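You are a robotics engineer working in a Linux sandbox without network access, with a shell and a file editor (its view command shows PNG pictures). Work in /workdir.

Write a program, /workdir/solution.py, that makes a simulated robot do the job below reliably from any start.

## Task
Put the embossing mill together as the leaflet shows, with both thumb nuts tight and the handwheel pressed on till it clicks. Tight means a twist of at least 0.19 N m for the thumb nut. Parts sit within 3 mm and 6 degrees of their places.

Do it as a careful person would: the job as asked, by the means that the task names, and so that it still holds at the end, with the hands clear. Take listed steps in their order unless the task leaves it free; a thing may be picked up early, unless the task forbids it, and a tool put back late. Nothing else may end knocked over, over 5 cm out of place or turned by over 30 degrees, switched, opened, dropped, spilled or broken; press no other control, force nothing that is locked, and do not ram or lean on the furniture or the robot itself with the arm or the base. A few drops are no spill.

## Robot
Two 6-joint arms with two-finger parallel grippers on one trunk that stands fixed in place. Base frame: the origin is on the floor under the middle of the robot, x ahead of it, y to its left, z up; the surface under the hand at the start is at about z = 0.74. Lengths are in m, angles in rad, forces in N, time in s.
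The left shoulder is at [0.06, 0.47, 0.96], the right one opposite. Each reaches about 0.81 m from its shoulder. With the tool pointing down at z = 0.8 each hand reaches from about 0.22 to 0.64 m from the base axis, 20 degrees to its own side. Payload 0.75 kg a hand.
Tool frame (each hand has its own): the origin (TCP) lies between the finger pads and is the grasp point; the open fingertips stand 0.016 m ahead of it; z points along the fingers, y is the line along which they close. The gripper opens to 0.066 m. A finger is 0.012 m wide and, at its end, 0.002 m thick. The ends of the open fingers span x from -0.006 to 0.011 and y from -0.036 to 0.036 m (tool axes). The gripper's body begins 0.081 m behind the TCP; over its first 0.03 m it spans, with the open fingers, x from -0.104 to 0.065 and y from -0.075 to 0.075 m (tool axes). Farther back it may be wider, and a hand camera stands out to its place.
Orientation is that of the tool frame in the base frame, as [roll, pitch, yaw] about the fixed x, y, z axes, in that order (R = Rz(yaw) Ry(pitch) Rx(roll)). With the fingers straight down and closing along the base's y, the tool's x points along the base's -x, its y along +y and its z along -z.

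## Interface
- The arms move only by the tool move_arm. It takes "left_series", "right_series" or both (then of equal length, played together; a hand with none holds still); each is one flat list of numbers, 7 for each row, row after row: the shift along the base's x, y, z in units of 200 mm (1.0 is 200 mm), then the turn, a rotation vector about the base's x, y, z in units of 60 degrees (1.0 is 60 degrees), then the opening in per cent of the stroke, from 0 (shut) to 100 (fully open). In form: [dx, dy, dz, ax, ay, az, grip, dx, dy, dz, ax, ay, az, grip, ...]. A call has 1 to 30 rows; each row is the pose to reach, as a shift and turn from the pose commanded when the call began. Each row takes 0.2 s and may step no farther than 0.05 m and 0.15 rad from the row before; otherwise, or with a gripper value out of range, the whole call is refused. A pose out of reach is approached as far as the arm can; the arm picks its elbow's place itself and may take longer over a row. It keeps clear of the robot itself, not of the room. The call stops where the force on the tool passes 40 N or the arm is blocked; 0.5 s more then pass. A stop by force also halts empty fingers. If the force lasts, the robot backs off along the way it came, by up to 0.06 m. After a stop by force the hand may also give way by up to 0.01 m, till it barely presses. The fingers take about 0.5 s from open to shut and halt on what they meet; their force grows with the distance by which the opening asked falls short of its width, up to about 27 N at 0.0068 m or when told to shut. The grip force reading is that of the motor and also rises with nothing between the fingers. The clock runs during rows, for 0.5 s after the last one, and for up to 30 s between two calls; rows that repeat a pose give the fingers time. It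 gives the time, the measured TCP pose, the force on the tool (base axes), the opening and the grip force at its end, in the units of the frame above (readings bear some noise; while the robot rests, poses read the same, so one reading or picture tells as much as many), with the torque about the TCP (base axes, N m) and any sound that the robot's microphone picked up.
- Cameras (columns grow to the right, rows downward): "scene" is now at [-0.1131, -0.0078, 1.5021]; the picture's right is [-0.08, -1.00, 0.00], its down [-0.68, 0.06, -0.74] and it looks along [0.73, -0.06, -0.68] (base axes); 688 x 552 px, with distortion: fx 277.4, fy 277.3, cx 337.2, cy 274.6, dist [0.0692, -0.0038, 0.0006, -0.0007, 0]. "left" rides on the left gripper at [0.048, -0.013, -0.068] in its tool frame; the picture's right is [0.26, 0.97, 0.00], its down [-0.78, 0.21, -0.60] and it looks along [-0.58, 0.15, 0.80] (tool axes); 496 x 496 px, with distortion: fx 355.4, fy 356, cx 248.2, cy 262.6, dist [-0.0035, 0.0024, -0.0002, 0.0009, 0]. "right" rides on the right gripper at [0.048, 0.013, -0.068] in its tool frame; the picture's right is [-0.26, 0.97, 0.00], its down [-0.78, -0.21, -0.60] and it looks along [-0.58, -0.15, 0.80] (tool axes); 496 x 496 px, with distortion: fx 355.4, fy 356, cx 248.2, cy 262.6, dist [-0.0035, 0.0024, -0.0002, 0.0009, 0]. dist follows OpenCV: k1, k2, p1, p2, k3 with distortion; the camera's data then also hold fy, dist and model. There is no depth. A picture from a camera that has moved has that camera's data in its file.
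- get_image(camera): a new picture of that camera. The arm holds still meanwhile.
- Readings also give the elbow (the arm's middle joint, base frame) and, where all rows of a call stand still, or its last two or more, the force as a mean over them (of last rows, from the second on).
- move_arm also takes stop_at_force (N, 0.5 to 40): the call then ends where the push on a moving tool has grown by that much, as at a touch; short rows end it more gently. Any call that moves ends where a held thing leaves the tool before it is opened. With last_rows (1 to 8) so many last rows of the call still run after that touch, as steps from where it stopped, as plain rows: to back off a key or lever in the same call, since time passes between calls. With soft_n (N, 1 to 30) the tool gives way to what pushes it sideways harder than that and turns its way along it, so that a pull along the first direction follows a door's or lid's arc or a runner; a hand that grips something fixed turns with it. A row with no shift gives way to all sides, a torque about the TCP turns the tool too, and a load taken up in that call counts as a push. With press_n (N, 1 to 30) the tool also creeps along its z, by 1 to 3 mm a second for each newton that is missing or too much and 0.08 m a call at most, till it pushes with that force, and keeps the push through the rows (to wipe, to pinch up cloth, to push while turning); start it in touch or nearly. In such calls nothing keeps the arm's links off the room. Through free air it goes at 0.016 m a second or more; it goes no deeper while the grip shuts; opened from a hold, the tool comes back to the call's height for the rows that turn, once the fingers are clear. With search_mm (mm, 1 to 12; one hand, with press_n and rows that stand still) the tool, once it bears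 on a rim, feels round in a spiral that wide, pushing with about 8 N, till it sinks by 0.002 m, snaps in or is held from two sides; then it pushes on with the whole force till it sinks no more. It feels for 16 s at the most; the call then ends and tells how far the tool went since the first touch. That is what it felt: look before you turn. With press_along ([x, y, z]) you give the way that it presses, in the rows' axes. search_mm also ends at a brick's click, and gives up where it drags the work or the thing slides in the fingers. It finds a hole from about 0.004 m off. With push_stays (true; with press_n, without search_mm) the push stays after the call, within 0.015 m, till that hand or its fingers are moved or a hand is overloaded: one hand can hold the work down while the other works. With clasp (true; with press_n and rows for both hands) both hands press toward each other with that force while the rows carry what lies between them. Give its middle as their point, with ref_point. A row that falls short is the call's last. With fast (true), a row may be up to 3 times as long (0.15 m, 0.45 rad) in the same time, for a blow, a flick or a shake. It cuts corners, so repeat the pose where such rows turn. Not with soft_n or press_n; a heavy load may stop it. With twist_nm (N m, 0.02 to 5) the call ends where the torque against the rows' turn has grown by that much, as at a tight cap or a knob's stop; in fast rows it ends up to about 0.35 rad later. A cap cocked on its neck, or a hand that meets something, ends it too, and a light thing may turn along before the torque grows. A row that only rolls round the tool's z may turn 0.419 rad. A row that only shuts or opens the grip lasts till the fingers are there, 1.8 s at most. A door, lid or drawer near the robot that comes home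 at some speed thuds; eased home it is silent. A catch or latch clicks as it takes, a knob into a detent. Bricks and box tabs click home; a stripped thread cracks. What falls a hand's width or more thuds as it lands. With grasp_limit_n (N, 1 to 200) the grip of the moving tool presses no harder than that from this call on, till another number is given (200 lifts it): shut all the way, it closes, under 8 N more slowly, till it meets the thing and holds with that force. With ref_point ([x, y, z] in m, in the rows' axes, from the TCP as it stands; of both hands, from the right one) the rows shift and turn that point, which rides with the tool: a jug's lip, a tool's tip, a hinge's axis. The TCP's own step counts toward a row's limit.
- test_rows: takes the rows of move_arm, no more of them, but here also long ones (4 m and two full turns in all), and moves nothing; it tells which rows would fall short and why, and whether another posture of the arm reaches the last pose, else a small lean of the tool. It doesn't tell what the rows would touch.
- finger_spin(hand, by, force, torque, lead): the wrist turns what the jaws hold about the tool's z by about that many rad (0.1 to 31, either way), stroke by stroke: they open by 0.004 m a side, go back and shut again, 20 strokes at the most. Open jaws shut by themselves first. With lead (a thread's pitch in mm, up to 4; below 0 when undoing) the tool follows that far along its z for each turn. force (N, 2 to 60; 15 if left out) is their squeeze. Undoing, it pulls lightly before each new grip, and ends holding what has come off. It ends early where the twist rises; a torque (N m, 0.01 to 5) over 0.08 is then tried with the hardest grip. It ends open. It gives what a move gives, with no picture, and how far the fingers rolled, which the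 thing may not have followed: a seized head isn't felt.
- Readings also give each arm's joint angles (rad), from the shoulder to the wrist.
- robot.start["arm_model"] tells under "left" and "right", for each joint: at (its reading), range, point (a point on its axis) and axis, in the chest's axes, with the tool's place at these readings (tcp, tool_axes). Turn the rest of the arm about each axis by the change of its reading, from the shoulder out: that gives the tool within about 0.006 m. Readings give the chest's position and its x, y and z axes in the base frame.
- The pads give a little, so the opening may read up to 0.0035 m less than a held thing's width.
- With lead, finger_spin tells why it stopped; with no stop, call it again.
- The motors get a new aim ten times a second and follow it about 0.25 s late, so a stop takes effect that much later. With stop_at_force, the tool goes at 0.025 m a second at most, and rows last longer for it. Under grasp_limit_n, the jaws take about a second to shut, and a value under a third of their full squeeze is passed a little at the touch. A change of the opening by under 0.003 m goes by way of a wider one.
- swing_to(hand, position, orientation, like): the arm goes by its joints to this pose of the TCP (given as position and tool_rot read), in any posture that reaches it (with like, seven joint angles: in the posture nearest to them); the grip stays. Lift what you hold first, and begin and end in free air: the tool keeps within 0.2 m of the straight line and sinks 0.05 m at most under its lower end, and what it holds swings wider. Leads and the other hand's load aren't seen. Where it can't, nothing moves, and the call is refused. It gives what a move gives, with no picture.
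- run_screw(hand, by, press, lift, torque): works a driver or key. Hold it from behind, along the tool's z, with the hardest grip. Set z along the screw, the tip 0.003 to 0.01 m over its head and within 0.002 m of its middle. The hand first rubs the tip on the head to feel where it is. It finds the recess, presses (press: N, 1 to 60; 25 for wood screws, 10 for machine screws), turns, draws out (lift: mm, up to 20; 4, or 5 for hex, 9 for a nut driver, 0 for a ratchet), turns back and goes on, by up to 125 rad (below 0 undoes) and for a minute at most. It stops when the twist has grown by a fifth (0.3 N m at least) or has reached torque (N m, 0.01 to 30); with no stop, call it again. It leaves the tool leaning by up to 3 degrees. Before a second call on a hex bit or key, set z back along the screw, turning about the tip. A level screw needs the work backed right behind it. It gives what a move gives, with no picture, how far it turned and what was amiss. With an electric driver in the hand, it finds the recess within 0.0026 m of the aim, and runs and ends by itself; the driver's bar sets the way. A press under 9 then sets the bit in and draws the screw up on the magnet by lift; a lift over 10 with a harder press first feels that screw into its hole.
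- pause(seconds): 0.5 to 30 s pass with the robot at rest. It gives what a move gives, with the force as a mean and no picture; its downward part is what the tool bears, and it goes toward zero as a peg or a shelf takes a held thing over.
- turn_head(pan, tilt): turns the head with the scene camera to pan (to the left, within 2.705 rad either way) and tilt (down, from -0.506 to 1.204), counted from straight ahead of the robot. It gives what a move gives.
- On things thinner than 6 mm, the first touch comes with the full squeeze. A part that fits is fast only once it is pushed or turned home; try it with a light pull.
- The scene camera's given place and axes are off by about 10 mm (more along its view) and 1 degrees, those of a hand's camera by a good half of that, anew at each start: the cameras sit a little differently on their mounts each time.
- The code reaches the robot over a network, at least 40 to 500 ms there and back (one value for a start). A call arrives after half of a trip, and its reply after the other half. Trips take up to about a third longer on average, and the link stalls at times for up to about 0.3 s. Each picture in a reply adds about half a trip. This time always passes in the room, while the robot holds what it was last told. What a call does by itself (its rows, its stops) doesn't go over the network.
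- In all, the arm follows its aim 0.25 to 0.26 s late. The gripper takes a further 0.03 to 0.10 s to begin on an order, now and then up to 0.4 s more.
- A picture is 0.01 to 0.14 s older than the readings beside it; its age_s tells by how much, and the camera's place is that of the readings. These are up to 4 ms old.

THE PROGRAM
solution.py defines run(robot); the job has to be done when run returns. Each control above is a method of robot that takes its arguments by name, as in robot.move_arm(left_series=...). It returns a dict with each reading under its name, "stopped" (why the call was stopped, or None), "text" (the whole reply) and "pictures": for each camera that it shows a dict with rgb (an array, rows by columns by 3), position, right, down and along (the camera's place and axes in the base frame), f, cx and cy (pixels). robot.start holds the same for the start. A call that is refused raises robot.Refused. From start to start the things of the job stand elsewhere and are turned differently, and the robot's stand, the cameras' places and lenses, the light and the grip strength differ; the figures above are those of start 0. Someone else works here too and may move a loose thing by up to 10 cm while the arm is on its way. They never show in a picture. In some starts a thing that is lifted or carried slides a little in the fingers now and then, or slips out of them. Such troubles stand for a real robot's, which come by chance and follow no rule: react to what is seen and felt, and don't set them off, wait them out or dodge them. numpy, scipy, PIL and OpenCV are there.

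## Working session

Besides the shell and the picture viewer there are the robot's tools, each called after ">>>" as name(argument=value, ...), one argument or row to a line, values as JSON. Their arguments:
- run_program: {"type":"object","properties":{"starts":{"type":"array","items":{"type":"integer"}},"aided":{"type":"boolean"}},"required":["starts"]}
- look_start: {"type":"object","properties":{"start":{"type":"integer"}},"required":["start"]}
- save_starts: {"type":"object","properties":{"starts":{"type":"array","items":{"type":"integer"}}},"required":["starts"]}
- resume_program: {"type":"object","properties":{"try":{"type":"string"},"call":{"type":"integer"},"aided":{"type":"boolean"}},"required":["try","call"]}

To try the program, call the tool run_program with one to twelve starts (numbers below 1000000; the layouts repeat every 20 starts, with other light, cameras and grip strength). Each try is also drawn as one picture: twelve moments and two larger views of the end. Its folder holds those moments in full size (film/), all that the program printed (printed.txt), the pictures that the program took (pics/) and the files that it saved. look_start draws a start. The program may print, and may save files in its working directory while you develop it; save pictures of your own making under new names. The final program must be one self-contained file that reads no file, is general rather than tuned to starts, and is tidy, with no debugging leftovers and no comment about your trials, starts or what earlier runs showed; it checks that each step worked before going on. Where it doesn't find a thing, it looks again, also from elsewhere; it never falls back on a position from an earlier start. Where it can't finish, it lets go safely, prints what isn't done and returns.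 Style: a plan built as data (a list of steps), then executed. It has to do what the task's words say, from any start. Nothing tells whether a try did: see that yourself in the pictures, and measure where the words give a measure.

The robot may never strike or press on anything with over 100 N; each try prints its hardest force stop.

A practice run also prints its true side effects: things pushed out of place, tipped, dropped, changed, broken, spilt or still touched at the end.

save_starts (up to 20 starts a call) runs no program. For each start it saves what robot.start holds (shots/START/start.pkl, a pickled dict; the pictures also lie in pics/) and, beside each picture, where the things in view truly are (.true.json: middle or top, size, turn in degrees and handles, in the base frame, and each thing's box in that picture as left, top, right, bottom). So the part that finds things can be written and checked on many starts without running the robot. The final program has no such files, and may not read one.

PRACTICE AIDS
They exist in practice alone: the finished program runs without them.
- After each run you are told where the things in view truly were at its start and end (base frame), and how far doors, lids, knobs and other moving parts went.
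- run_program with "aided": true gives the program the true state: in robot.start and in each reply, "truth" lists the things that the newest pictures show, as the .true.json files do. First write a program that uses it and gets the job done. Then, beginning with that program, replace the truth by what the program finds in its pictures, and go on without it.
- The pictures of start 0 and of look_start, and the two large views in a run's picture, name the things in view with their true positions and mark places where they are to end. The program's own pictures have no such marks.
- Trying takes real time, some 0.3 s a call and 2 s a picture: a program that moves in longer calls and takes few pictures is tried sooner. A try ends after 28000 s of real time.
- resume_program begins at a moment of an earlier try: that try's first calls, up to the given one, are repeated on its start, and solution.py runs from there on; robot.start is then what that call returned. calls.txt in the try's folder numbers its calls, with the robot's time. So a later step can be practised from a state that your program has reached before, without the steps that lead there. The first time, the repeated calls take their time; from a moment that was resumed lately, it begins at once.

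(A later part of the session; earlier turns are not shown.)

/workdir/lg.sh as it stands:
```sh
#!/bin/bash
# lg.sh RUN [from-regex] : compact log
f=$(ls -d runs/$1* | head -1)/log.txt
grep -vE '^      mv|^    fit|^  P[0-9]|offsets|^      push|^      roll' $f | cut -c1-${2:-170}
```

>>> run_program(
  starts=[0,1,2,3],
)

```text
start 0: the program ran to its end; ended at 2325 s after 1380 calls; force stops 0; side effects: none; picture: runs/035_start0/film.png
truly, at the start (base frame, m): mill frame middle [0.528, -0.072, 0.797], turned -82.0 degrees; rubber roller middle [0.676, 0.172, 0.764], turned -180.0 degrees; brass roller middle [0.606, 0.161, 0.764], turned -180.0 degrees; bronze bearing middle [0.495, -0.225, 0.762], turned -90.0 degrees; pressure block middle [0.495, -0.34, 0.76], turned -90.0 degrees; clamp bar middle [0.58, -0.23, 0.758], turned -90.0 degrees; feed table middle [0.509, 0.226, 0.758], turned -90.0 degrees; bronze bearing middle [0.495, -0.282, 0.762], turned -90.0 degrees; pressure block middle [0.495, -0.397, 0.76], turned -90.0 degrees; clamp bar middle [0.58, -0.285, 0.758], turned -90.0 degrees; feed table middle [0.509, 0.116, 0.758], turned -90.0 degrees; thumb nut middle [0.665, -0.232, 0.755], turned 90.0 degrees; thumb nut middle [0.665, -0.294, 0.755], turned 90.0 degrees; handwheel middle [0.619, -0.381, 0.774], turned 0.0 degrees; bearing board middle [0.58, -0.31, 0.749], turned -90.0 degrees; roller board middle [0.584, 0.171, 0.747], turned -90.0 degrees
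truly, at the end (base frame, m): mill frame middle [0.32, -0.014, 0.797], turned -53.0 degrees; rubber roller middle [0.319, -0.014, 0.78], turned -143.0 degrees; brass roller middle [0.326, -0.021, 0.812], turned -142.0 degrees; bronze bearing middle [0.287, 0.03, 0.799], turned -53.0 degrees; pressure block middle [0.353, -0.058, 0.824], turned -53.0 degrees; clamp bar middle [0.353, -0.058, 0.84], turned 127.0 degrees; feed table middle [0.28, -0.044, 0.791], turned 127.0 degrees; pressure block middle [0.287, 0.03, 0.824], turned -53.0 degrees; clamp bar middle [0.287, 0.03, 0.84], turned -53.0 degrees; feed table middle [0.36, 0.016, 0.791], turned 127.0 degrees; thumb nut middle [0.37, -0.045, 0.852], turned -44.0 degrees; thumb nut middle [0.304, 0.043, 0.852], turned -50.0 degrees; handwheel middle [0.368, -0.076, 0.812], turned 38.0 degrees; bearing board middle [0.576, -0.312, 0.749], turned -90.0 degrees; roller board middle [0.582, 0.172, 0.747], turned -90.0 degrees
bearing far from the handwheel: INJECTED drop [c197]
pressure block by the handwheel: INJECTED drop [c447]
clamp bar far from the handwheel: INJECTED drop [c523]
thumb nut far from the handwheel: INJECTED drop [c703]
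handwheel: INJECTED drop [c1283]
The mill is put together. [c1380]
END 1380 calls, 211 pictures, 2448 s real, 336 s cpu [c1380]

start 1: the program ran to its end; ended at 2448 s after 1287 calls; force stops 0; side effects: none; picture: runs/035_start1/film.png
truly, at the start (base frame, m): mill frame middle [0.552, -0.041, 0.797], turned -93.0 degrees; rubber roller middle [0.672, 0.2, 0.764], turned 180.0 degrees; brass roller middle [0.602, 0.19, 0.764], turned 180.0 degrees; bronze bearing middle [0.495, -0.225, 0.762], turned -90.0 degrees; pressure block middle [0.495, -0.34, 0.76], turned -90.0 degrees; clamp bar middle [0.58, -0.23, 0.758], turned -90.0 degrees; feed table middle [0.505, 0.255, 0.758], turned -90.0 degrees; bronze bearing middle [0.495, -0.282, 0.762], turned -90.0 degrees; pressure block middle [0.495, -0.397, 0.76], turned -90.0 degrees; clamp bar middle [0.58, -0.285, 0.758], turned -90.0 degrees; feed table middle [0.505, 0.145, 0.758], turned -90.0 degrees; thumb nut middle [0.665, -0.232, 0.755], turned 90.0 degrees; thumb nut middle [0.665, -0.294, 0.755], turned 90.0 degrees; handwheel middle [0.619, -0.381, 0.774], turned 0.0 degrees; bearing board middle [0.58, -0.31, 0.749], turned -90.0 degrees; roller board middle [0.58, 0.2, 0.747], turned -90.0 degrees
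truly, at the end (base frame, m): mill frame middle [0.311, -0.027, 0.797], turned -73.0 degrees; rubber roller middle [0.311, -0.027, 0.78], turned 17.0 degrees; brass roller middle [0.315, -0.036, 0.812], turned -162.0 degrees; bronze bearing middle [0.295, 0.026, 0.799], turned 107.0 degrees; pressure block middle [0.328, -0.079, 0.824], turned 107.0 degrees; clamp bar middle [0.328, -0.079, 0.84], turned 107.0 degrees; feed table middle [0.359, -0.012, 0.791], turned -73.0 degrees; bronze bearing middle [0.328, -0.079, 0.799], turned 107.0 degrees; pressure block middle [0.295, 0.026, 0.824], turned -73.0 degrees; clamp bar middle [0.295, 0.026, 0.84], turned 107.0 degrees; feed table middle [0.264, -0.042, 0.791], turned -72.0 degrees; thumb nut middle [0.316, 0.032, 0.852], turned -168.0 degrees; thumb nut middle [0.348, -0.073, 0.852], turned -101.0 degrees; handwheel middle [0.336, -0.102, 0.812], turned -162.0 degrees; bearing board middle [0.578, -0.311, 0.749], turned -90.0 degrees; roller board middle [0.578, 0.201, 0.747], turned -90.0 degrees
pressure block far from the handwheel: INJECTED drop [c309]
clamp bar far from the handwheel: INJECTED drop [c501]
thumb nut far from the handwheel: INJECTED drop [c634]
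handwheel: INJECTED drop [c1194]
The mill is put together. [c1287]
END 1287 calls, 213 pictures, 2567 s real, 381 s cpu [c1287]

start 2: the program ran to its end; ended at 2389 s after 1516 calls; force stops 0; side effects: none; picture: runs/035_start2/film.png
truly, at the start (base frame, m): mill frame middle [0.521, -0.054, 0.797], turned -86.0 degrees; rubber roller middle [0.672, 0.2, 0.764], turned 180.0 degrees; brass roller middle [0.602, 0.19, 0.764], turned 180.0 degrees; bronze bearing middle [0.495, -0.225, 0.762], turned -90.0 degrees; pressure block middle [0.495, -0.34, 0.76], turned -90.0 degrees; clamp bar middle [0.58, -0.23, 0.758], turned -90.0 degrees; feed table middle [0.505, 0.255, 0.758], turned -90.0 degrees; bronze bearing middle [0.495, -0.282, 0.762], turned -90.0 degrees; pressure block middle [0.495, -0.397, 0.76], turned -90.0 degrees; clamp bar middle [0.58, -0.285, 0.758], turned -90.0 degrees; feed table middle [0.505, 0.145, 0.758], turned -90.0 degrees; thumb nut middle [0.665, -0.232, 0.755], turned 90.0 degrees; thumb nut middle [0.665, -0.294, 0.755], turned 90.0 degrees; handwheel middle [0.619, -0.381, 0.774], turned 0.0 degrees; bearing board middle [0.58, -0.31, 0.749], turned -90.0 degrees
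truly, at the end (base frame, m): mill frame middle [0.319, -0.011, 0.797], turned -61.0 degrees; rubber roller middle [0.32, -0.011, 0.78], turned 29.0 degrees; brass roller middle [0.324, -0.019, 0.812], turned -151.0 degrees; bronze bearing middle [0.346, -0.059, 0.799], turned -61.0 degrees; pressure block middle [0.293, 0.037, 0.824], turned 119.0 degrees; clamp bar middle [0.293, 0.037, 0.84], turned 120.0 degrees; feed table middle [0.363, 0.013, 0.791], turned -62.0 degrees; bronze bearing middle [0.293, 0.037, 0.799], turned 119.0 degrees; pressure block middle [0.346, -0.059, 0.824], turned -61.0 degrees; clamp bar middle [0.346, -0.059, 0.84], turned 117.0 degrees; feed table middle [0.276, -0.036, 0.791], turned -61.0 degrees; thumb nut middle [0.312, 0.048, 0.852], turned 15.0 degrees; thumb nut middle [0.365, -0.048, 0.852], turned 74.0 degrees; handwheel middle [0.358, -0.08, 0.812], turned -151.0 degrees; bearing board middle [0.578, -0.311, 0.749], turned -90.0 degrees; roller board middle [0.578, 0.201, 0.747], turned -90.0 degrees
bearing by the handwheel: INJECTED drop [c222]
pressure block far from the handwheel: INJECTED drop [c389]
clamp bar far from the handwheel: INJECTED drop [c572]
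thumb nut far from the handwheel: INJECTED drop [c691]
thumb nut by the handwheel: the thumb nut does not come tight [c1038]
thumb nut by the handwheel: the thumb nut does not come tight [c1078]
thumb nut by the handwheel: the thumb nut does not come tight [c1114]
thumb nut by the handwheel: the thumb nut does not come tight [c1152]
thumb nut by the handwheel: the thumb nut does not come tight [c1191]
thumb nut by the handwheel: the thumb nut does not come tight [c1234]
thumb nut by the handwheel: the thumb nut does not come tight [c1271]
thumb nut by the handwheel: the thumb nut does not come tight [c1310]
FAILED thumb nut by the handwheel [c1310]
handwheel: INJECTED drop [c1449]
The mill is put together. [c1516]
END 1516 calls, 218 pictures, 2659 s real, 385 s cpu [c1516]

start 3: the program ran to its end; ended at 2914 s after 1801 calls; force stops 0; side effects: none; picture: runs/035_start3/film.png
truly, at the start (base frame, m): mill frame middle [0.584, -0.071, 0.797], turned -80.0 degrees; rubber roller middle [0.672, 0.2, 0.764], turned 180.0 degrees; brass roller middle [0.602, 0.19, 0.764], turned 180.0 degrees; bronze bearing middle [0.502, -0.224, 0.762], turned -90.0 degrees; pressure block middle [0.502, -0.339, 0.76], turned -90.0 degrees; clamp bar middle [0.587, -0.229, 0.758], turned -90.0 degrees; feed table middle [0.505, 0.255, 0.758], turned -90.0 degrees; bronze bearing middle [0.502, -0.281, 0.762], turned -90.0 degrees; pressure block middle [0.502, -0.396, 0.76], turned -90.0 degrees; clamp bar middle [0.587, -0.284, 0.758], turned -90.0 degrees; feed table middle [0.505, 0.145, 0.758], turned -90.0 degrees; thumb nut middle [0.672, -0.231, 0.755], turned 90.0 degrees; thumb nut middle [0.672, -0.293, 0.755], turned 90.0 degrees;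 handwheel middle [0.626, -0.38, 0.774], turned 0.0 degrees; roller board middle [0.58, 0.2, 0.747], turned -90.0 degrees; bearing board middle [0.587, -0.309, 0.749], turned -90.0 degrees
truly, at the end (base frame, m): mill frame middle [0.306, -0.004, 0.797], turned -50.0 degrees; rubber roller middle [0.306, -0.004, 0.78], turned 40.0 degrees; brass roller middle [0.312, -0.012, 0.812], turned -139.0 degrees; pressure block middle [0.27, 0.038, 0.824], turned -50.0 degrees; clamp bar middle [0.341, -0.046, 0.84], turned 129.0 degrees; feed table middle [0.268, -0.037, 0.791], turned 131.0 degrees; bronze bearing middle [0.27, 0.038, 0.799], turned -50.0 degrees; pressure block middle [0.341, -0.046, 0.824], turned -50.0 degrees; clamp bar middle [0.27, 0.039, 0.84], turned 131.0 degrees; feed table middle [0.344, 0.028, 0.791], turned 130.0 degrees; thumb nut middle [0.287, 0.052, 0.852], turned -124.0 degrees; thumb nut middle [0.358, -0.031, 0.852], turned -35.0 degrees; handwheel middle [0.975, -0.339, 0.765], turned 140.0 degrees; bearing board middle [0.587, -0.309, 0.749], turned -90.0 degrees; roller board middle [0.576, 0.201, 0.747], turned -90.0 degrees
bearing far from the handwheel: the right arm was stopped: stopped in row 3 (right hand): the held thing left the tool; the commanded pose is now the  [c178]
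bearing by the handwheel: INJECTED drop [c254]
pressure block by the handwheel: INJECTED drop [c453]
thumb nut far from the handwheel: INJECTED drop [c625]
thumb nut by the handwheel: the fingers shut to 0.2 mm on the thumb nut [c813]
thumb nut by the handwheel: the thumb nut does not come tight [c972]
thumb nut by the handwheel: the thumb nut does not come tight [c1014]
thumb nut by the handwheel: the thumb nut does not come tight [c1052]
thumb nut by the handwheel: the thumb nut does not come tight [c1088]
thumb nut by the handwheel: the thumb nut does not come tight [c1133]
thumb nut by the handwheel: the thumb nut does not come tight [c1169]
thumb nut by the handwheel: the thumb nut does not come tight [c1206]
FAILED thumb nut by the handwheel [c1206]
handwheel: INJECTED drop [c1402]
handwheel: the handwheel is not to be seen [c1459]
handwheel: the handwheel is not to be seen [c1515]
handwheel: the handwheel is not to be seen [c1572]
handwheel: the handwheel is not to be seen [c1628]
handwheel: the handwheel is not to be seen [c1684]
handwheel: the handwheel is not to be seen [c1741]
handwheel: the handwheel is not to be seen [c1797]
FAILED handwheel [c1797]
The mill is put together. [c1801]
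END 1801 calls, 378 pictures, 3005 s real, 384 s cpu [c1801]
```

```bash
cd /workdir && awk '/=== step 11/,/c1080/' runs/035_start2/log.txt | grep -vE '^      mv|^    fit|^  P[0-9]|offsets|^      push' | cut -c1-140 | tail -150
```

```text
=== step 11 thumb nut by the handwheel: call 874, t 1434.3, 1642 s real, 319 s cpu
 pick thumb nut at [ 700.31 -285.24  753.87] by right cost 6.1 grip [ 0.   10.98 -2.25] leans [33, 38]
 pick thumb nut at [ 697.78 -285.86  749.82] by right cost 5.7 grip [  0.   -10.98  19.25] leans [33, 35]
   shut 23.7 32.5
 pick thumb nut at [ 330.69 -229.26  747.52] by right cost 1.0 grip [ 0.  -3.4 21. ] leans [0, 0]
   shut 22.3 32.9
   => along 24.40 (24.6) aside 4.15 off [ 0.49 -4.14 24.4  -0.85 -0.18  0.16]
   => along 16.68 (16.7) aside 1.74 off [ 0.05  1.64 16.68 -0.43  0.21 -0.1 ]
   => along 18.71 (18.8) aside 2.22 off [-0.34 -2.2  18.71 -0.61 -0.34 -0.31]
   => along 19.53 (19.6) aside 1.01 off [ 0.97  0.21 19.53 -0.25  0.02 -0.05]
   feel_in (13, 7) True in 11 steps, F [1.9 1.8 0. ]
   => along 6.05 (6.1) aside 0.50 off [-0.1  -0.43  6.05  0.27  0.39  0.2 ]
   shut 22.4 14.2
      roll c963 q6 2.735 twist 0.10 F [-1.6, -3.0, 2.2] w 22.7 t 1689.3
      roll c966 q6 -2.740 twist -0.04 F [2.8, 4.1, -1.4] w 41.8 t 1694.7
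   inspect -3.0 (-2.4) score 0.63 frame [321.73 -12.42] -61.1
   shut 22.9 10.0
      roll c972 q6 -2.250 twist -0.02 F [0.2, 1.9, 0.4] w 22.9 t 1701.4
      roll c973 q6 -1.751 twist -0.02 F [-1.6, -0.9, -2.1] w 22.9 t 1702.6
      roll c974 q6 -1.253 twist -0.03 F [-4.7, -4.0, -1.3] w 22.9 t 1703.8
      roll c975 q6 -0.754 twist -0.00 F [-3.7, -4.7, -0.6] w 22.9 t 1704.9
      roll c976 q6 -0.260 twist 0.02 F [-3.4, -4.0, 0.0] w 22.9 t 1706.1
      roll c977 q6 0.243 twist 0.02 F [-2.2, -2.9, 1.4] w 22.9 t 1707.3
      roll c978 q6 0.742 twist 0.06 F [0.7, 0.5, 5.2] w 22.9 t 1708.5
      roll c979 q6 1.243 twist 0.05 F [0.0, 0.2, 4.1] w 22.9 t 1709.6
      roll c980 q6 1.744 twist 0.04 F [0.0, -0.7, -1.7] w 22.9 t 1710.8
      roll c981 q6 2.241 twist 0.03 F [0.4, 1.1, 0.1] w 22.9 t 1712.0
      roll c982 q6 2.744 twist 0.04 F [1.6, 2.4, -0.5] w 22.9 t 1713.3
      roll c985 q6 -2.744 twist 0.02 F [4.1, 5.1, 0.2] w 41.9 t 1718.7
   inspect -3.8 (-3.7) score 0.54 frame [321.66 -12.37] -61.2
   shut 22.8 10.1
      roll c997 q6 -2.248 twist -0.01 F [-2.0, -2.5, 3.2] w 22.8 t 1730.2
      roll c998 q6 -1.752 twist 0.03 F [-4.6, -5.9, 0.8] w 22.8 t 1731.4
      roll c999 q6 -1.253 twist 0.01 F [-3.2, -4.0, 1.9] w 22.8 t 1732.6
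      roll c1000 q6 -0.756 twist 0.00 F [-0.6, -1.6, 2.6] w 22.8 t 1733.7
      roll c1001 q6 -0.258 twist 0.02 F [-3.4, -4.4, 2.0] w 22.8 t 1734.9
      roll c1002 q6 0.244 twist 0.00 F [-1.7, -1.3, 3.5] w 22.8 t 1736.1
      roll c1003 q6 0.740 twist 0.03 F [-3.0, -4.1, 5.0] w 22.8 t 1737.3
      roll c1004 q6 1.237 twist 0.07 F [0.2, 1.3, 7.3] w 22.8 t 1738.5
      roll c1005 q6 1.738 twist 0.10 F [1.5, 0.0, 6.9] w 22.8 t 1739.6
      roll c1006 q6 2.236 twist 0.15 F [0.2, -0.4, 8.7] w 22.8 t 1740.8
      roll c1009 q6 0.009 twist -0.00 F [-4.5, -6.4, -0.3] w 41.7 t 1744.5
   inspect -3.4 (-3.4) score 0.58 frame [320.08 -13.13] -61.2
   shut 22.700000000000003 33.5
      roll c1014 q6 0.106 twist 0.06 F [0.5, 0.7, 4.2] w 22.7 t 1749.8
      roll c1015 q6 0.225 twist 0.05 F [0.9, 0.9, 5.1] w 22.7 t 1750.8
      roll c1016 q6 0.351 twist 0.05 F [2.6, 2.2, 5.6] w 22.7 t 1751.8
      roll c1017 q6 0.463 twist 0.08 F [2.9, 2.6, 5.1] w 22.8 t 1752.7
      roll c1018 q6 0.581 twist 0.05 F [2.5, 2.9, 7.3] w 22.8 t 1753.7
      roll c1019 q6 0.698 twist 0.08 F [3.0, 4.0, 9.2] w 22.1 t 1754.7
      roll c1020 q6 0.819 twist 0.10 F [2.9, 4.1, 7.8] w 22.1 t 1755.7
      roll c1021 q6 0.939 twist 0.09 F [3.3, 4.5, 8.8] w 22.1 t 1756.6
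      roll c1022 q6 1.058 twist 0.06 F [3.6, 2.5, 7.6] w 22.1 t 1757.6
      roll c1023 q6 1.175 twist 0.07 F [3.4, 3.1, 7.5] w 22.1 t 1758.6
      roll c1024 q6 1.297 twist 0.02 F [2.3, 3.3, 8.0] w 22.1 t 1759.5
      roll c1025 q6 1.417 twist 0.07 F [3.9, 3.7, 8.7] w 22.1 t 1760.5
      roll c1026 q6 1.534 twist 0.06 F [3.5, 1.7, 6.7] w 22.1 t 1761.5
      roll c1027 q6 1.658 twist 0.02 F [-1.0, -2.7, 4.2] w 22.1 t 1762.6
      roll c1028 q6 1.773 twist 0.13 F [1.2, 0.5, 7.2] w 22.1 t 1763.6
      roll c1029 q6 1.812 twist 0.04 F [0.6, 0.8, 8.0] w 22.1 t 1764.6
      roll c1030 q6 1.925 twist 0.10 F [-0.2, -0.7, 8.3] w 22.1 t 1765.6
      roll c1031 q6 1.965 twist 0.05 F [2.5, 3.4, 7.7] w 22.1 t 1766.5
      roll c1032 q6 2.077 twist 0.09 F [3.3, 3.9, 7.8] w 22.1 t 1767.5
      roll c1033 q6 2.196 twist 0.04 F [2.5, 1.8, 6.8] w 22.1 t 1768.5
      roll c1034 q6 2.316 twist 0.05 F [2.6, 2.4, 5.8] w 22.1 t 1769.5
      roll c1035 q6 2.438 twist 0.04 F [-0.3, 0.8, 5.1] w 22.1 t 1770.5
      roll c1036 q6 2.559 twist 0.03 F [0.9, -0.9, 6.1] w 22.1 t 1771.5
      roll c1037 q6 2.683 twist 0.08 F [1.4, 3.0, 8.8] w 22.1 t 1772.5
      roll c1038 q6 2.812 twist -0.00 F [0.6, 0.3, 5.6] w 22.1 t 1773.5
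thumb nut by the handwheel: the thumb nut does not come tight
   inspect -3.6 (-3.5) score 0.67 frame [319.73 -12.65] -61.1
      roll c1049 q6 0.012 twist -0.01 F [-0.9, -0.4, 1.3] w 66.1 t 1793.6
   shut 23.900000000000002 32.4
      roll c1055 q6 0.117 twist 0.06 F [-1.1, -1.8, 2.2] w 23.9 t 1800.5
      roll c1056 q6 0.236 twist 0.04 F [0.2, -0.3, 4.2] w 23.9 t 1801.4
      roll c1057 q6 0.354 twist 0.04 F [0.4, 0.7, 4.2] w 23.9 t 1802.4
      roll c1058 q6 0.473 twist 0.05 F [2.0, 1.9, 6.7] w 23.9 t 1803.4
      roll c1059 q6 0.590 twist 0.03 F [1.0, -0.3, 6.3] w 23.9 t 1804.5
      roll c1060 q6 0.709 twist 0.06 F [1.6, 0.8, 9.1] w 23.9 t 1805.4
      roll c1061 q6 0.834 twist 0.08 F [0.6, -0.2, 4.6] w 23.9 t 1806.4
      roll c1062 q6 0.948 twist 0.13 F [1.4, -0.2, 8.0] w 23.9 t 1807.5
      roll c1063 q6 0.979 twist 0.05 F [0.3, 0.6, 7.1] w 23.9 t 1808.4
      roll c1064 q6 1.100 twist 0.08 F [2.4, 3.3, 8.6] w 23.9 t 1809.4
      roll c1065 q6 1.216 twist 0.09 F [-0.1, -1.9, 4.5] w 23.9 t 1810.4
      roll c1066 q6 1.335 twist 0.07 F [-1.0, -1.8, 4.7] w 23.9 t 1811.4
      roll c1067 q6 1.459 twist 0.08 F [2.1, 3.1, 7.9] w 23.9 t 1812.3
      roll c1068 q6 1.574 twist 0.06 F [-0.8, -1.2, 3.7] w 23.9 t 1813.3
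      roll c1069 q6 1.700 twist 0.04 F [1.6, 0.5, 5.3] w 23.9 t 1814.3
      roll c1070 q6 1.820 twist 0.04 F [-2.1, -1.2, 5.1] w 23.9 t 1815.3
      roll c1071 q6 1.937 twist 0.05 F [0.9, 0.4, 5.9] w 23.9 t 1816.2
      roll c1072 q6 2.061 twist 0.01 F [1.8, 1.3, 7.8] w 23.9 t 1817.2
      roll c1073 q6 2.183 twist 0.07 F [2.5, 3.2, 6.7] w 23.9 t 1818.2
      roll c1074 q6 2.302 twist 0.01 F [-2.1, -2.6, 1.2] w 23.9 t 1819.2
      roll c1075 q6 2.423 twist 0.02 F [1.7, 2.5, 4.3] w 23.9 t 1820.1
      roll c1076 q6 2.543 twist 0.04 F [1.1, 1.7, 4.6] w 23.9 t 1821.1
      roll c1077 q6 2.667 twist 0.02 F [0.1, -0.2, 3.6] w 23.9 t 1822.1
      roll c1078 q6 2.784 twist 0.04 F [0.2, 0.6, 3.4] w 23.9 t 1823.0
thumb nut by the handwheel: the thumb nut does not come tight
```

```bash
cd /workdir && ./lg.sh 035_start2 200 | awk '/=== step 10/,/=== step 11/' | head -60; awk '/=== step 11/,/c963/' runs/035_start2/log.txt | grep -E '^  P[0-9]|fit thumb|pick' | cut -c1-150; ./lg.sh 035_start3 200 | awk '/=== step 10/,/c1014/' | grep -v "=> along"
```

```text
=== step 10 thumb nut far from the handwheel: call 670, t 1253.4, 1286 s real, 281 s cpu
 pick thumb nut at [ 668.71 -300.39  752.66] by right cost 3.4 grip [ 0.    2.28 21.2 ] leans [20, 20]
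   shut 22.0 33.1
   reply move_arm ['heard: thud'] None
thumb nut far from the handwheel: INJECTED drop
   fit_all 0.79
   examine thumb nut True at [ 700.31 -285.24  753.87] up [ 0.04  0.01 -1.  ]
   loose 9 calls [('thumb nut', 669, -238, 752, 0), ('thumb nut', 700, -285, 754, -180)]
 pick thumb nut at [ 669.29 -238.1   752.49] by right cost 5.6 grip [ 0.    5.41 23.15] leans [35, 35]
   shut 23.599999999999998 33.2
 pick thumb nut at [ 329.15 -231.26  747.54] by right cost 3.5 grip [ 0.  -3.4 21. ] leans [0, 0]
   shut 23.7 33.0
   => along 32.44 (32.5) aside 3.26 off [-2.76 -1.64 32.44 -0.31 -0.25  0.26]
   => along 21.65 (21.7) aside 1.76 off [-0.08  1.72 21.65 -0.11 -0.34 -0.13]
   => along 20.06 (20.1) aside 0.30 off [ 0.3  -0.02 20.06 -0.41 -0.22  0.16]
   feel_in (13, 7) True in 12 steps, F [1.1 3.3 1.2]
   => along 6.70 (6.8) aside 1.27 off [ 0.32 -1.19  6.7  -0.16  0.29  0.26]
   shut 23.599999999999998 14.4
   inspect 5.8 (5.9) score 0.68 frame [320.61 -16.18] -62.6
   shut 24.2 9.7
   inspect 6.0 (6.1) score 0.63 frame [320.59 -16.79] -62.6
   shut 22.9 10.2
   inspect 5.7 (5.7) score 0.72 frame [320.16 -15.27] -62.2
   shut 23.0 9.9
   inspect 4.7 (4.8) score 0.66 frame [320.3  -15.66] -62.1
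   shut 22.8 9.5
   inspect 3.8 (3.9) score 0.73 frame [319.84 -13.66] -61.5
   shut 22.8 9.7
   inspect 2.8 (2.8) score 0.67 frame [319.74 -13.97] -61.5
   shut 22.8 9.9
   inspect 2.3 (2.3) score 0.71 frame [319.61 -13.14] -61.1
   shut 23.0 8.9
   inspect 0.7 (0.8) score 0.66 frame [319.4  -11.79] -61.2
   shut 23.5 33.3
   inspect 0.4 (0.4) score 0.70 frame [319.78 -11.91] -61.1
=== step 11 thumb nut by the handwheel: call 874, t 1434.3, 1642 s real, 319 s cpu
 pick thumb nut at [ 700.31 -285.24  753.87] by right cost 6.1 grip [ 0.   10.98 -2.25] leans [33, 38]
  P156 right call 879 tool [ 657.77 -278.47  818.36] w 65.9
    fit thumb nut 0.66 e48 d[-1.59 -1.17  1.34 -0.04  0.1   0.13] sd[0.33 0.2  1.29 0.67 0.65 4.78]
  P157 right call 881 tool [ 675.5  -283.29  785.34] w 65.9
    fit thumb nut 0.55 e31 d[-0.75  0.55 -1.12 -0.07  0.09  0.02] sd[0.23 0.16 0.94 0.67 0.66 1.8 ]
 pick thumb nut at [ 697.78 -285.86  749.82] by right cost 5.7 grip [  0.   -10.98  19.25] leans [33, 35]
  P158 right call 884 tool [ 656.85 -278.65  814.42] w 65.9
    fit thumb nut 0.66 e43 d[ 0.71 -0.45  1.4  -0.06  0.08  0.15] sd[0.34 0.22 1.2  0.67 0.65 4.78]
  P159 right call 886 tool [ 675.38 -281.78  784.06] w 65.9
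    fit thumb nut 0.58 e32 d[-0.49  0.29 -0.82 -0.05  0.02  0.02] sd[0.23 0.21 0.93 0.68 0.66 1.8 ]
  P160 right call 898 tool [ 683.51 -287.02  903.32] w 23.7
    fit thumb nut 0.62 e28 d[ 0.18 -0.27  0.09 -0.01  0.05 -0.08] sd[0.24 0.3  0.47 1.14 0.92 1.19]
    fit thumb nut 0.71 e34 d[ 0.4   0.16 -2.25 -0.34 -1.48  0.08] sd[0.45 0.33 0.61 1.26 1.91 1.19]
 pick thumb nut at [ 330.69 -229.26  747.52] by right cost 1.0 grip [ 0.  -3.4 21. ] leans [0, 0]
  P161 right call 910 tool [ 333.9  -226.86  822.68] w 65.9
    fit thumb nut 0.61 e38 d[ 1.03  2.1  -4.52 -0.05  0.03 -0.  ] sd[0.44 0.29 1.29 0.68 0.69 4.8 ]
  P162 right call 912 tool [ 334.35 -226.45  779.63] w 65.9
    fit thumb nut 0.66 e43 d[ 0.12 -0.04 -0.3  -0.08  0.03  0.  ] sd[0.32 0.22 0.61 0.66 0.68 1.8 ]
  P163 right call 924 tool [ 335.22 -224.45  901.55] w 22.3
    fit thumb nut 0.60 e26 d[ 0.1   0.18  0.18 -0.13  0.12 -0.02] sd[0.29 0.25 0.39 1.05 1.01 1.2 ]
    fit thumb nut 0.65 e30 d[-0.19 -0.03  0.48 -1.01  1.23 -0.03] sd[0.41 0.29 0.57 1.07 1.21 1.2 ]
  P164 right call 926 tool [367.43 -49.38 888.23] w 22.3
    fit thumb nut 0.60 e26 d[-0.06 -0.03  0.08  0.04  0.29  0.  ] sd[0.29 0.24 0.4  1.09 0.81 1.2 ]
    fit thumb nut 0.61 e27 d[ 0.29  0.2  -0.01  1.28 -2.5  -0.01] sd[0.47 0.3  0.62 1.11 1.18 1.19]
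  P165 right call 933 tool [371.42 -47.68 881.4 ] w 22.3
    fit thumb nut 0.60 e26 d[-0.12 -0.    0.09  0.05  0.22 -0.01] sd[0.29 0.23 0.39 1.08 0.78 1.2 ]
    fit thumb nut 0.61 e27 d[-0.31 -0.08  0.3  -0.28  0.64 -0.02] sd[0.43 0.26 0.57 1.31 1.12 1.2 ]
  P166 right call 940 tool [368.71 -48.43 882.23] w 22.3
    fit thumb nut 0.60 e27 d[-0.08  0.    0.08  0.05  0.18 -0.01] sd[0.29 0.23 0.39 1.06 0.77 1.2 ]
    fit thumb nut 0.61 e27 d[-0.23 -0.06  0.26 -0.16  0.45 -0.02] sd[0.43 0.26 0.58 1.25 1.07 1.2 ]
  P167 right call 947 tool [370.98 -48.5  883.34] w 22.3
    fit thumb nut 0.60 e26 d[-0.06  0.02  0.06  0.03  0.12 -0.01] sd[0.29 0.23 0.39 1.08 0.77 1.2 ]
    fit thumb nut 0.60 e26 d[-0.18 -0.04  0.19 -0.16  0.37 -0.02] sd[0.44 0.27 0.57 1.32 1.13 1.2 ]
  P168 right call 961 tool [370.15 -47.69 869.3 ] w 22.3
    fit thumb nut 0.58 e25 d[-0.03 -0.02  0.03  0.    0.08  0.  ] sd[0.29 0.24 0.39 1.06 0.76 1.2 ]
    fit thumb nut 0.58 e25 d[-0.13 -0.07  0.14 -0.14  0.29 -0.  ] sd[0.44 0.27 0.57 1.27 1.09 1.2 ]
=== step 10 thumb nut far from the handwheel: call 607, t 1064.7, 1117 s real, 245 s cpu
 pick thumb nut at [ 678.57 -300.32  754.14] by right cost 4.0 grip [ 0.    2.28 21.2 ] leans [20, 20]
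   shut 22.1 33.2
   reply move_arm ['heard: thud'] None
thumb nut far from the handwheel: INJECTED drop
   fit_all 0.74
   examine thumb nut True at [ 589.13 -253.78  754.05] up [ 0.02 -0.02 -1.  ]
   loose 9 calls [('thumb nut', 681, -238, 753, 0), ('thumb nut', 589, -254, 754, 180)]
 pick thumb nut at [ 680.58 -237.78  753.29] by right cost 5.8 grip [  0.   -10.98  19.25] leans [35, 35]
   shut 23.7 32.9
 pick thumb nut at [ 328.08 -231.47  747.55] by right cost 3.7 grip [ 0.  -3.4 21. ] leans [0, 0]
   shut 23.3 33.1
   feel_in (13, 7) True in 7 steps, F [2.6 8.  2. ]
   shut 23.7 14.2
   inspect 5.8 (5.9) score 0.71 frame [314.97  -4.19] -50.1
   shut 22.700000000000003 9.7
   inspect 5.3 (5.4) score 0.64 frame [315.51  -6.16] -50.1
   shut 22.599999999999998 10.0
   inspect 5.6 (5.7) score 0.74 frame [315.4   -6.03] -50.1
   shut 22.8 9.6
   inspect 3.9 (3.9) score 0.65 frame [315.44  -6.1 ] -50.1
   shut 22.8 9.6
   inspect 3.7 (3.8) score 0.73 frame [315.49  -5.77] -50.0
   shut 22.599999999999998 9.9
   inspect 1.5 (1.5) score 0.65 frame [315.38  -6.38] -49.9
   shut 22.9 10.4
   inspect 1.6 (1.6) score 0.71 frame [315.54  -5.74] -50.0
   shut 22.700000000000003 9.0
   inspect 0.4 (0.5) score 0.70 frame [314.85  -3.44] -49.8
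   shut 23.599999999999998 32.9
   inspect 0.2 (0.3) score 0.71 frame [314.72  -3.85] -50.0
=== step 11 thumb nut by the handwheel: call 799, t 1234.0, 1446 s real, 285 s cpu
 pick thumb nut at [ 589.13 -253.78  754.05] by right cost 5.5 grip [ 0.   -5.41 -6.15] leans [34, 38]
   shut 0.2 23.6
thumb nut by the handwheel: the fingers shut to 0.2 mm on the thumb nut
   fit_all 0.74
   examine thumb nut True at [ 604.4  -203.71  754.77] up [ 0.04 -0.01 -1.  ]
   loose 9 calls [('thumb nut', 604, -204, 755, 180)]
 pick thumb nut at [ 604.4  -203.71  754.77] by right cost 5.5 grip [ 0.   -5.41 -6.15] leans [33, 38]
   shut 24.1 32.8
   fit_all 0.74
   examine thumb nut True at [ 333.44 -227.41  743.6 ] up [ 0.03 -0.02 -1.  ]
   loose 10 calls [('thumb nut', 333, -227, 744, 180)]
 pick thumb nut at [ 333.44 -227.41  743.6 ] by right cost 5.7 grip [ 0.   10.98 -2.25] leans [37, 38]
 pick thumb nut at [ 331.8  -228.14  740.22] by right cost 0.6 grip [ 0.  -3.4 21. ] leans [2, 0]
   shut 23.0 32.9
   feel_in (13, 7) True in 7 steps, F [1.3 1.3 1.3]
   shut 22.700000000000003 14.5
   inspect -2.8 (-2.5) score 0.60 frame [319.15  -4.2 ] -50.1
   shut 22.599999999999998 10.2
   inspect -3.6 (-3.5) score 0.54 frame [319.29  -3.93] -50.2
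   shut 22.700000000000003 10.1
   inspect -2.7 (-2.7) score 0.57 frame [316.44  -4.95] -50.1
   shut 22.3 32.7
thumb nut by the handwheel: the thumb nut does not come tight
   inspect -3.6 (-3.5) score 0.63 frame [316.42  -3.84] -50.2
   shut 24.0 33.1
thumb nut by the handwheel: the thumb nut does not come tight
   inspect -4.0 (-3.8) score 0.68 frame [316.12  -3.81] -50.2
   shut 22.2 33.4
thumb nut by the handwheel: the thumb nut does not come tight
   inspect -4.2 (-4.1) score 0.65 frame [316.33  -3.56] -50.1
   shut 24.0 33.0
thumb nut by the handwheel: the thumb nut does not come tight
   inspect -4.2 (-4.0) score 0.68 frame [316.2   -3.54] -50.1
   shut 22.5 33.2
thumb nut by the handwheel: the thumb nut does not come tight
   inspect -4.2 (-4.1) score 0.66 frame [316.02  -3.38] -50.2
   shut 24.0 32.8
thumb nut by the handwheel: the thumb nut does not come tight
   inspect -4.6 (-4.4) score 0.69 frame [316.5   -3.73] -50.1
   shut 22.2 32.7
thumb nut by the handwheel: the thumb nut does not come tight
FAILED thumb nut by the handwheel
=== step 12 feed table by the studs: call 1212, t 1939.8, 2195 s real, 346 s cpu
 pick feed table at [517.27 137.55 757.75] by left cost 3.4 grip [ 0.   -7.43 17.07] leans [15, 15]
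   shut 56.5 32.7
   feel_in (6, 7) True in 14 steps, F [-4.8  5.5  5.9]
   inspect 0.3 (0.5) score 0.86 frame [317.14  -4.94] -49.3
=== step 13 feed table by the dowels: call 1270, t 1939.8, 2259 s real, 350 s cpu
 pick feed table at [519.06 246.58 756.33] by left cost 2.6 grip [ 0.   -6.13 17.67] leans [10, 10]
   shut 56.7 32.9
   feel_in (6, 7) False in 26 steps, F [-1.4  6.5  7.5]
   feel_in (6, 8) True in 24 steps, F [0.5 1.6 3.1]
   inspect -0.2 (-0.1) score 0.80 frame [317.3   -4.77] -50.0
=== step 14 handwheel: call 1381, t 1939.8, 2386 s real, 358 s cpu
 pick handwheel at [ 629.29 -386.31  774.63] by right cost 1.3 grip [11.51  0.    9.45] leans [14, 14]
   shut 50.8 33.2
   reply move_arm ['heard: thud'] None
handwheel: INJECTED drop
   loose 50 calls []
handwheel: the handwheel is not to be seen
   loose 50 calls []
handwheel: the handwheel is not to be seen
   loose 51 calls []
handwheel: the handwheel is not to be seen
   loose 50 calls []
handwheel: the handwheel is not to be seen
   loose 50 calls []
handwheel: the handwheel is not to be seen
   loose 51 calls []
handwheel: the handwheel is not to be seen
   loose 50 calls []
handwheel: the handwheel is not to be seen
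FAILED handwheel
The mill is put together.
END 1801 calls, 378 pictures, 3005 s real, 384 s cpu
```

```bash
cd /workdir && for s in 0 1 2 3; do echo "--- $s"; ./lg.sh 035_start$s 130 | grep -E "INJECTED|examine|pick|===|feel_in.*False|stopped:|: the " | grep -v "^=== step [01] " | sed 's/ grip \[[^]]*\]//; s/, t [0-9.]*,/,/' | awk '/^===/{hold=$0; n=0; buf=""; flag=0; next} {buf=buf"\n"$0} /INJECTED|False|stopped/{flag=1} flag{if(hold){print hold; hold=""} printf "%s", buf; buf=""; print ""}' | grep -v '^$'; done
```

```text
--- 0
=== step 3 bearing far from the handwheel: call 177, 344 s real, 50 s cpu
 pick bronze bearing at [ 494.95 -287.7   756.84] by right cost 0.5 leans [0, 0]
bearing far from the handwheel: INJECTED drop
   examine bronze bearing True at [ 500.25 -281.63  759.54] up [-0.01  1.   -0.  ]
 pick bronze bearing at [ 494.43 -230.92  759.76] by right cost 0.6 leans [0, 0]
=== step 7 pressure block by the handwheel: call 430, 828 s real, 155 s cpu
 pick pressure block at [ 493.82 -345.71  758.15] by right cost 4.8 leans [0, 0]
pressure block by the handwheel: INJECTED drop
   examine pressure block True at [ 525.32 -343.92  755.61] up [ 0.01 -0.    1.  ]
 pick pressure block at [ 525.32 -343.92  755.61] by right cost 4.8 leans [0, 0]
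=== step 8 clamp bar far from the handwheel: call 504, 996 s real, 199 s cpu
 pick clamp bar at [ 579.14 -291.21  756.21] by right cost 3.0 leans [0, 0]
clamp bar far from the handwheel: INJECTED drop
   examine clamp bar True at [ 487.47 -120.74  739.62] up [ 0.01 -0.    1.  ]
 pick clamp bar at [ 487.47 -120.74  739.62] by right cost 3.2 leans [0, 0]
=== step 9 clamp bar by the handwheel: call 588, 1117 s real, 218 s cpu
 pick clamp bar at [ 578.57 -236.84  757.76] by right cost 3.7 leans [0, 0]
   feel_in (20, 7) False in 26 steps, F [ 0.8  3.  11.7]
=== step 10 thumb nut far from the handwheel: call 683, 1250 s real, 226 s cpu
 pick thumb nut at [ 665.75 -300.93  751.96] by right cost 3.3 leans [20, 20]
thumb nut far from the handwheel: INJECTED drop
   examine thumb nut True at [ 626.31 -268.1   747.51] up [-0.08 -0.05  1.  ]
 pick thumb nut at [ 626.31 -268.1   747.51] by right cost 2.9 leans [14, 20]
 pick thumb nut at [ 329.15 -230.85  747.56] by right cost 2.5 leans [0, 0]
=== step 12 feed table by the studs: call 1069, 1980 s real, 282 s cpu
 pick feed table at [510.55 113.71 756.72] by left cost 3.4 leans [15, 15]
   feel_in (6, 7) False in 26 steps, F [-2.3  2.8  8.6]
   feel_in (6, 8) False in 26 steps, F [-4.3  7.6  8.9]
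=== step 14 handwheel: call 1263, 2245 s real, 298 s cpu
 pick handwheel at [ 617.35 -387.2   772.61] by right cost 1.2 leans [10, 14]
handwheel: INJECTED drop
   examine handwheel True at [ 596.14 -319.96  756.67] up [1.   0.06 0.01]
 pick handwheel at [ 596.14 -319.96  756.67] by right cost 5.8 leans [42, 38]
   examine handwheel True at [ 341.49 -237.55  763.47] up [-0. -0.  1.]
 pick handwheel at [ 341.49 -237.55  763.47] by right cost 1.3 leans [10, 14]
--- 1
=== step 6 pressure block far from the handwheel: call 292, 531 s real, 61 s cpu
 pick pressure block at [ 501.75 -335.39  759.6 ] by right cost 4.2 leans [0, 0]
pressure block far from the handwheel: INJECTED drop
   examine pressure block True at [ 529.7  -357.03  763.  ] up [-0.01  1.   -0.01]
 pick pressure block at [ 502.09 -392.7   758.41] by right cost 5.2 leans [0, 0]
=== step 8 clamp bar far from the handwheel: call 484, 980 s real, 182 s cpu
 pick clamp bar at [ 586.78 -280.11  757.94] by right cost 2.9 leans [0, 0]
clamp bar far from the handwheel: INJECTED drop
   examine clamp bar True at [ 583.62 -279.82  758.45] up [ 0.01 -0.02  1.  ]
 pick clamp bar at [ 583.62 -279.82  758.45] by right cost 2.9 leans [1, 0]
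=== step 10 thumb nut far from the handwheel: call 613, 1194 s real, 209 s cpu
 pick thumb nut at [ 673.81 -289.33  753.58] by right cost 3.9 leans [20, 20]
thumb nut far from the handwheel: INJECTED drop
   examine thumb nut True at [ 689.59 -295.88  761.15] up [-1. -0.  0.]
 pick thumb nut at [ 673.65 -226.83  753.8 ] by right cost 5.6 leans [35, 35]
 pick thumb nut at [ 329.15 -230.31  747.51] by right cost 2.7 leans [0, 0]
=== step 14 handwheel: call 1174, 2319 s real, 339 s cpu
 pick handwheel at [ 626.5  -376.29  773.76] by right cost 1.3 leans [14, 14]
handwheel: INJECTED drop
   examine handwheel True at [ 623.36 -445.29  759.43] up [-0.99  0.12  0.01]
 pick handwheel at [ 623.36 -445.29  759.43] by right cost 5.7 leans [39, 38]
   examine handwheel True at [ 335.75 -234.08  764.58] up [-0.  0.  1.]
 pick handwheel at [ 335.75 -234.08  764.58] by right cost 1.3 leans [14, 14]
--- 2
=== step 4 bearing by the handwheel: call 203, 366 s real, 50 s cpu
 pick bronze bearing at [ 498.04 -230.25  759.03] by right cost 0.5 leans [0, 0]
bearing by the handwheel: INJECTED drop
   examine bronze bearing True at [ 488.75 -203.35  760.31] up [-0.01  1.    0.  ]
 pick bronze bearing at [ 488.75 -203.35  760.31] by right cost 9.1 leans [35, 38]
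   examine bronze bearing True at [ 337.49 -236.27  751.35] up [0.01 0.   1.  ]
 pick bronze bearing at [ 337.49 -236.27  751.35] by right cost 0.8 leans [0, 0]
=== step 6 pressure block far from the handwheel: call 371, 708 s real, 141 s cpu
 pick pressure block at [ 497.23 -402.64  756.78] by right cost 4.2 leans [0, 0]
pressure block far from the handwheel: INJECTED drop
   examine pressure block True at [ 591.01 -360.17  755.41] up [-1.    0.01 -0.01]
 pick pressure block at [ 497.03 -345.18  759.22] by right cost 4.2 leans [0, 0]
=== step 8 clamp bar far from the handwheel: call 554, 1105 s real, 256 s cpu
 pick clamp bar at [ 582.64 -290.69  755.86] by right cost 3.0 leans [0, 0]
clamp bar far from the handwheel: INJECTED drop
   examine clamp bar True at [ 539.88 -179.31  747.35] up [-0.14  0.1   0.99]
 pick clamp bar at [ 582.03 -236.34  757.84] by right cost 3.1 leans [0, 0]
=== step 10 thumb nut far from the handwheel: call 670, 1286 s real, 281 s cpu
 pick thumb nut at [ 668.71 -300.39  752.66] by right cost 3.4 leans [20, 20]
thumb nut far from the handwheel: INJECTED drop
   examine thumb nut True at [ 700.31 -285.24  753.87] up [ 0.04  0.01 -1.  ]
 pick thumb nut at [ 669.29 -238.1   752.49] by right cost 5.6 leans [35, 35]
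 pick thumb nut at [ 329.15 -231.26  747.54] by right cost 3.5 leans [0, 0]
=== step 14 handwheel: call 1429, 2502 s real, 361 s cpu
 pick handwheel at [ 619.87 -389.14  775.07] by right cost 1.3 leans [10, 14]
handwheel: INJECTED drop
   examine handwheel True at [ 571.67 -285.09  771.13] up [-0.01  0.01  1.  ]
 pick handwheel at [ 571.67 -285.09  771.13] by right cost 1.3 leans [10, 14]
--- 3
=== step 3 bearing far from the handwheel: call 165, 307 s real, 49 s cpu
 pick bronze bearing at [ 508.18 -228.46  760.4 ] by right cost 0.6 leans [0, 0]
   reply move_arm [] stopped in row 3 (right hand): the held thing left the tool; the commanded pose is now the measured one
bearing far from the handwheel: the right arm was stopped: stopped in row 3 (right hand): the held thing left the tool; the comman
   examine bronze bearing True at [ 518.17 -227.1   760.42] up [ 0.   -0.01  1.  ]
 pick bronze bearing at [ 507.46 -285.69  759.87] by right cost 0.8 leans [0, 0]
=== step 4 bearing by the handwheel: call 236, 458 s real, 94 s cpu
 pick bronze bearing at [ 518.17 -227.1   760.42] by right cost 0.5 leans [1, 0]
bearing by the handwheel: INJECTED drop
   examine bronze bearing True at [ 528.12 -226.08  762.49] up [-0.01  1.   -0.  ]
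 pick bronze bearing at [ 528.12 -226.08  762.49] by right cost 8.3 leans [35, 38]
   examine bronze bearing True at [ 335.09 -231.19  751.82] up [0.01 0.01 1.  ]
 pick bronze bearing at [ 335.09 -231.19  751.82] by right cost 0.7 leans [1, 0]
=== step 7 pressure block by the handwheel: call 433, 837 s real, 191 s cpu
 pick pressure block at [ 505.69 -400.93  758.37] by right cost 4.8 leans [0, 0]
pressure block by the handwheel: INJECTED drop
   examine pressure block True at [ 539.88 -399.66  760.18] up [ 0.   -0.01  1.  ]
 pick pressure block at [ 539.88 -399.66  760.18] by right cost 4.8 leans [1, 0]
=== step 10 thumb nut far from the handwheel: call 607, 1117 s real, 245 s cpu
 pick thumb nut at [ 678.57 -300.32  754.14] by right cost 4.0 leans [20, 20]
thumb nut far from the handwheel: INJECTED drop
   examine thumb nut True at [ 589.13 -253.78  754.05] up [ 0.02 -0.02 -1.  ]
 pick thumb nut at [ 680.58 -237.78  753.29] by right cost 5.8 leans [35, 35]
 pick thumb nut at [ 328.08 -231.47  747.55] by right cost 3.7 leans [0, 0]
=== step 13 feed table by the dowels: call 1270, 2259 s real, 350 s cpu
 pick feed table at [519.06 246.58 756.33] by left cost 2.6 leans [10, 10]
   feel_in (6, 7) False in 26 steps, F [-1.4  6.5  7.5]
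=== step 14 handwheel: call 1381, 2386 s real, 358 s cpu
 pick handwheel at [ 629.29 -386.31  774.63] by right cost 1.3 leans [14, 14]
handwheel: INJECTED drop
handwheel: the handwheel is not to be seen
handwheel: the handwheel is not to be seen
handwheel: the handwheel is not to be seen
handwheel: the handwheel is not to be seen
handwheel: the handwheel is not to be seen
handwheel: the handwheel is not to be seen
handwheel: the handwheel is not to be seen
```

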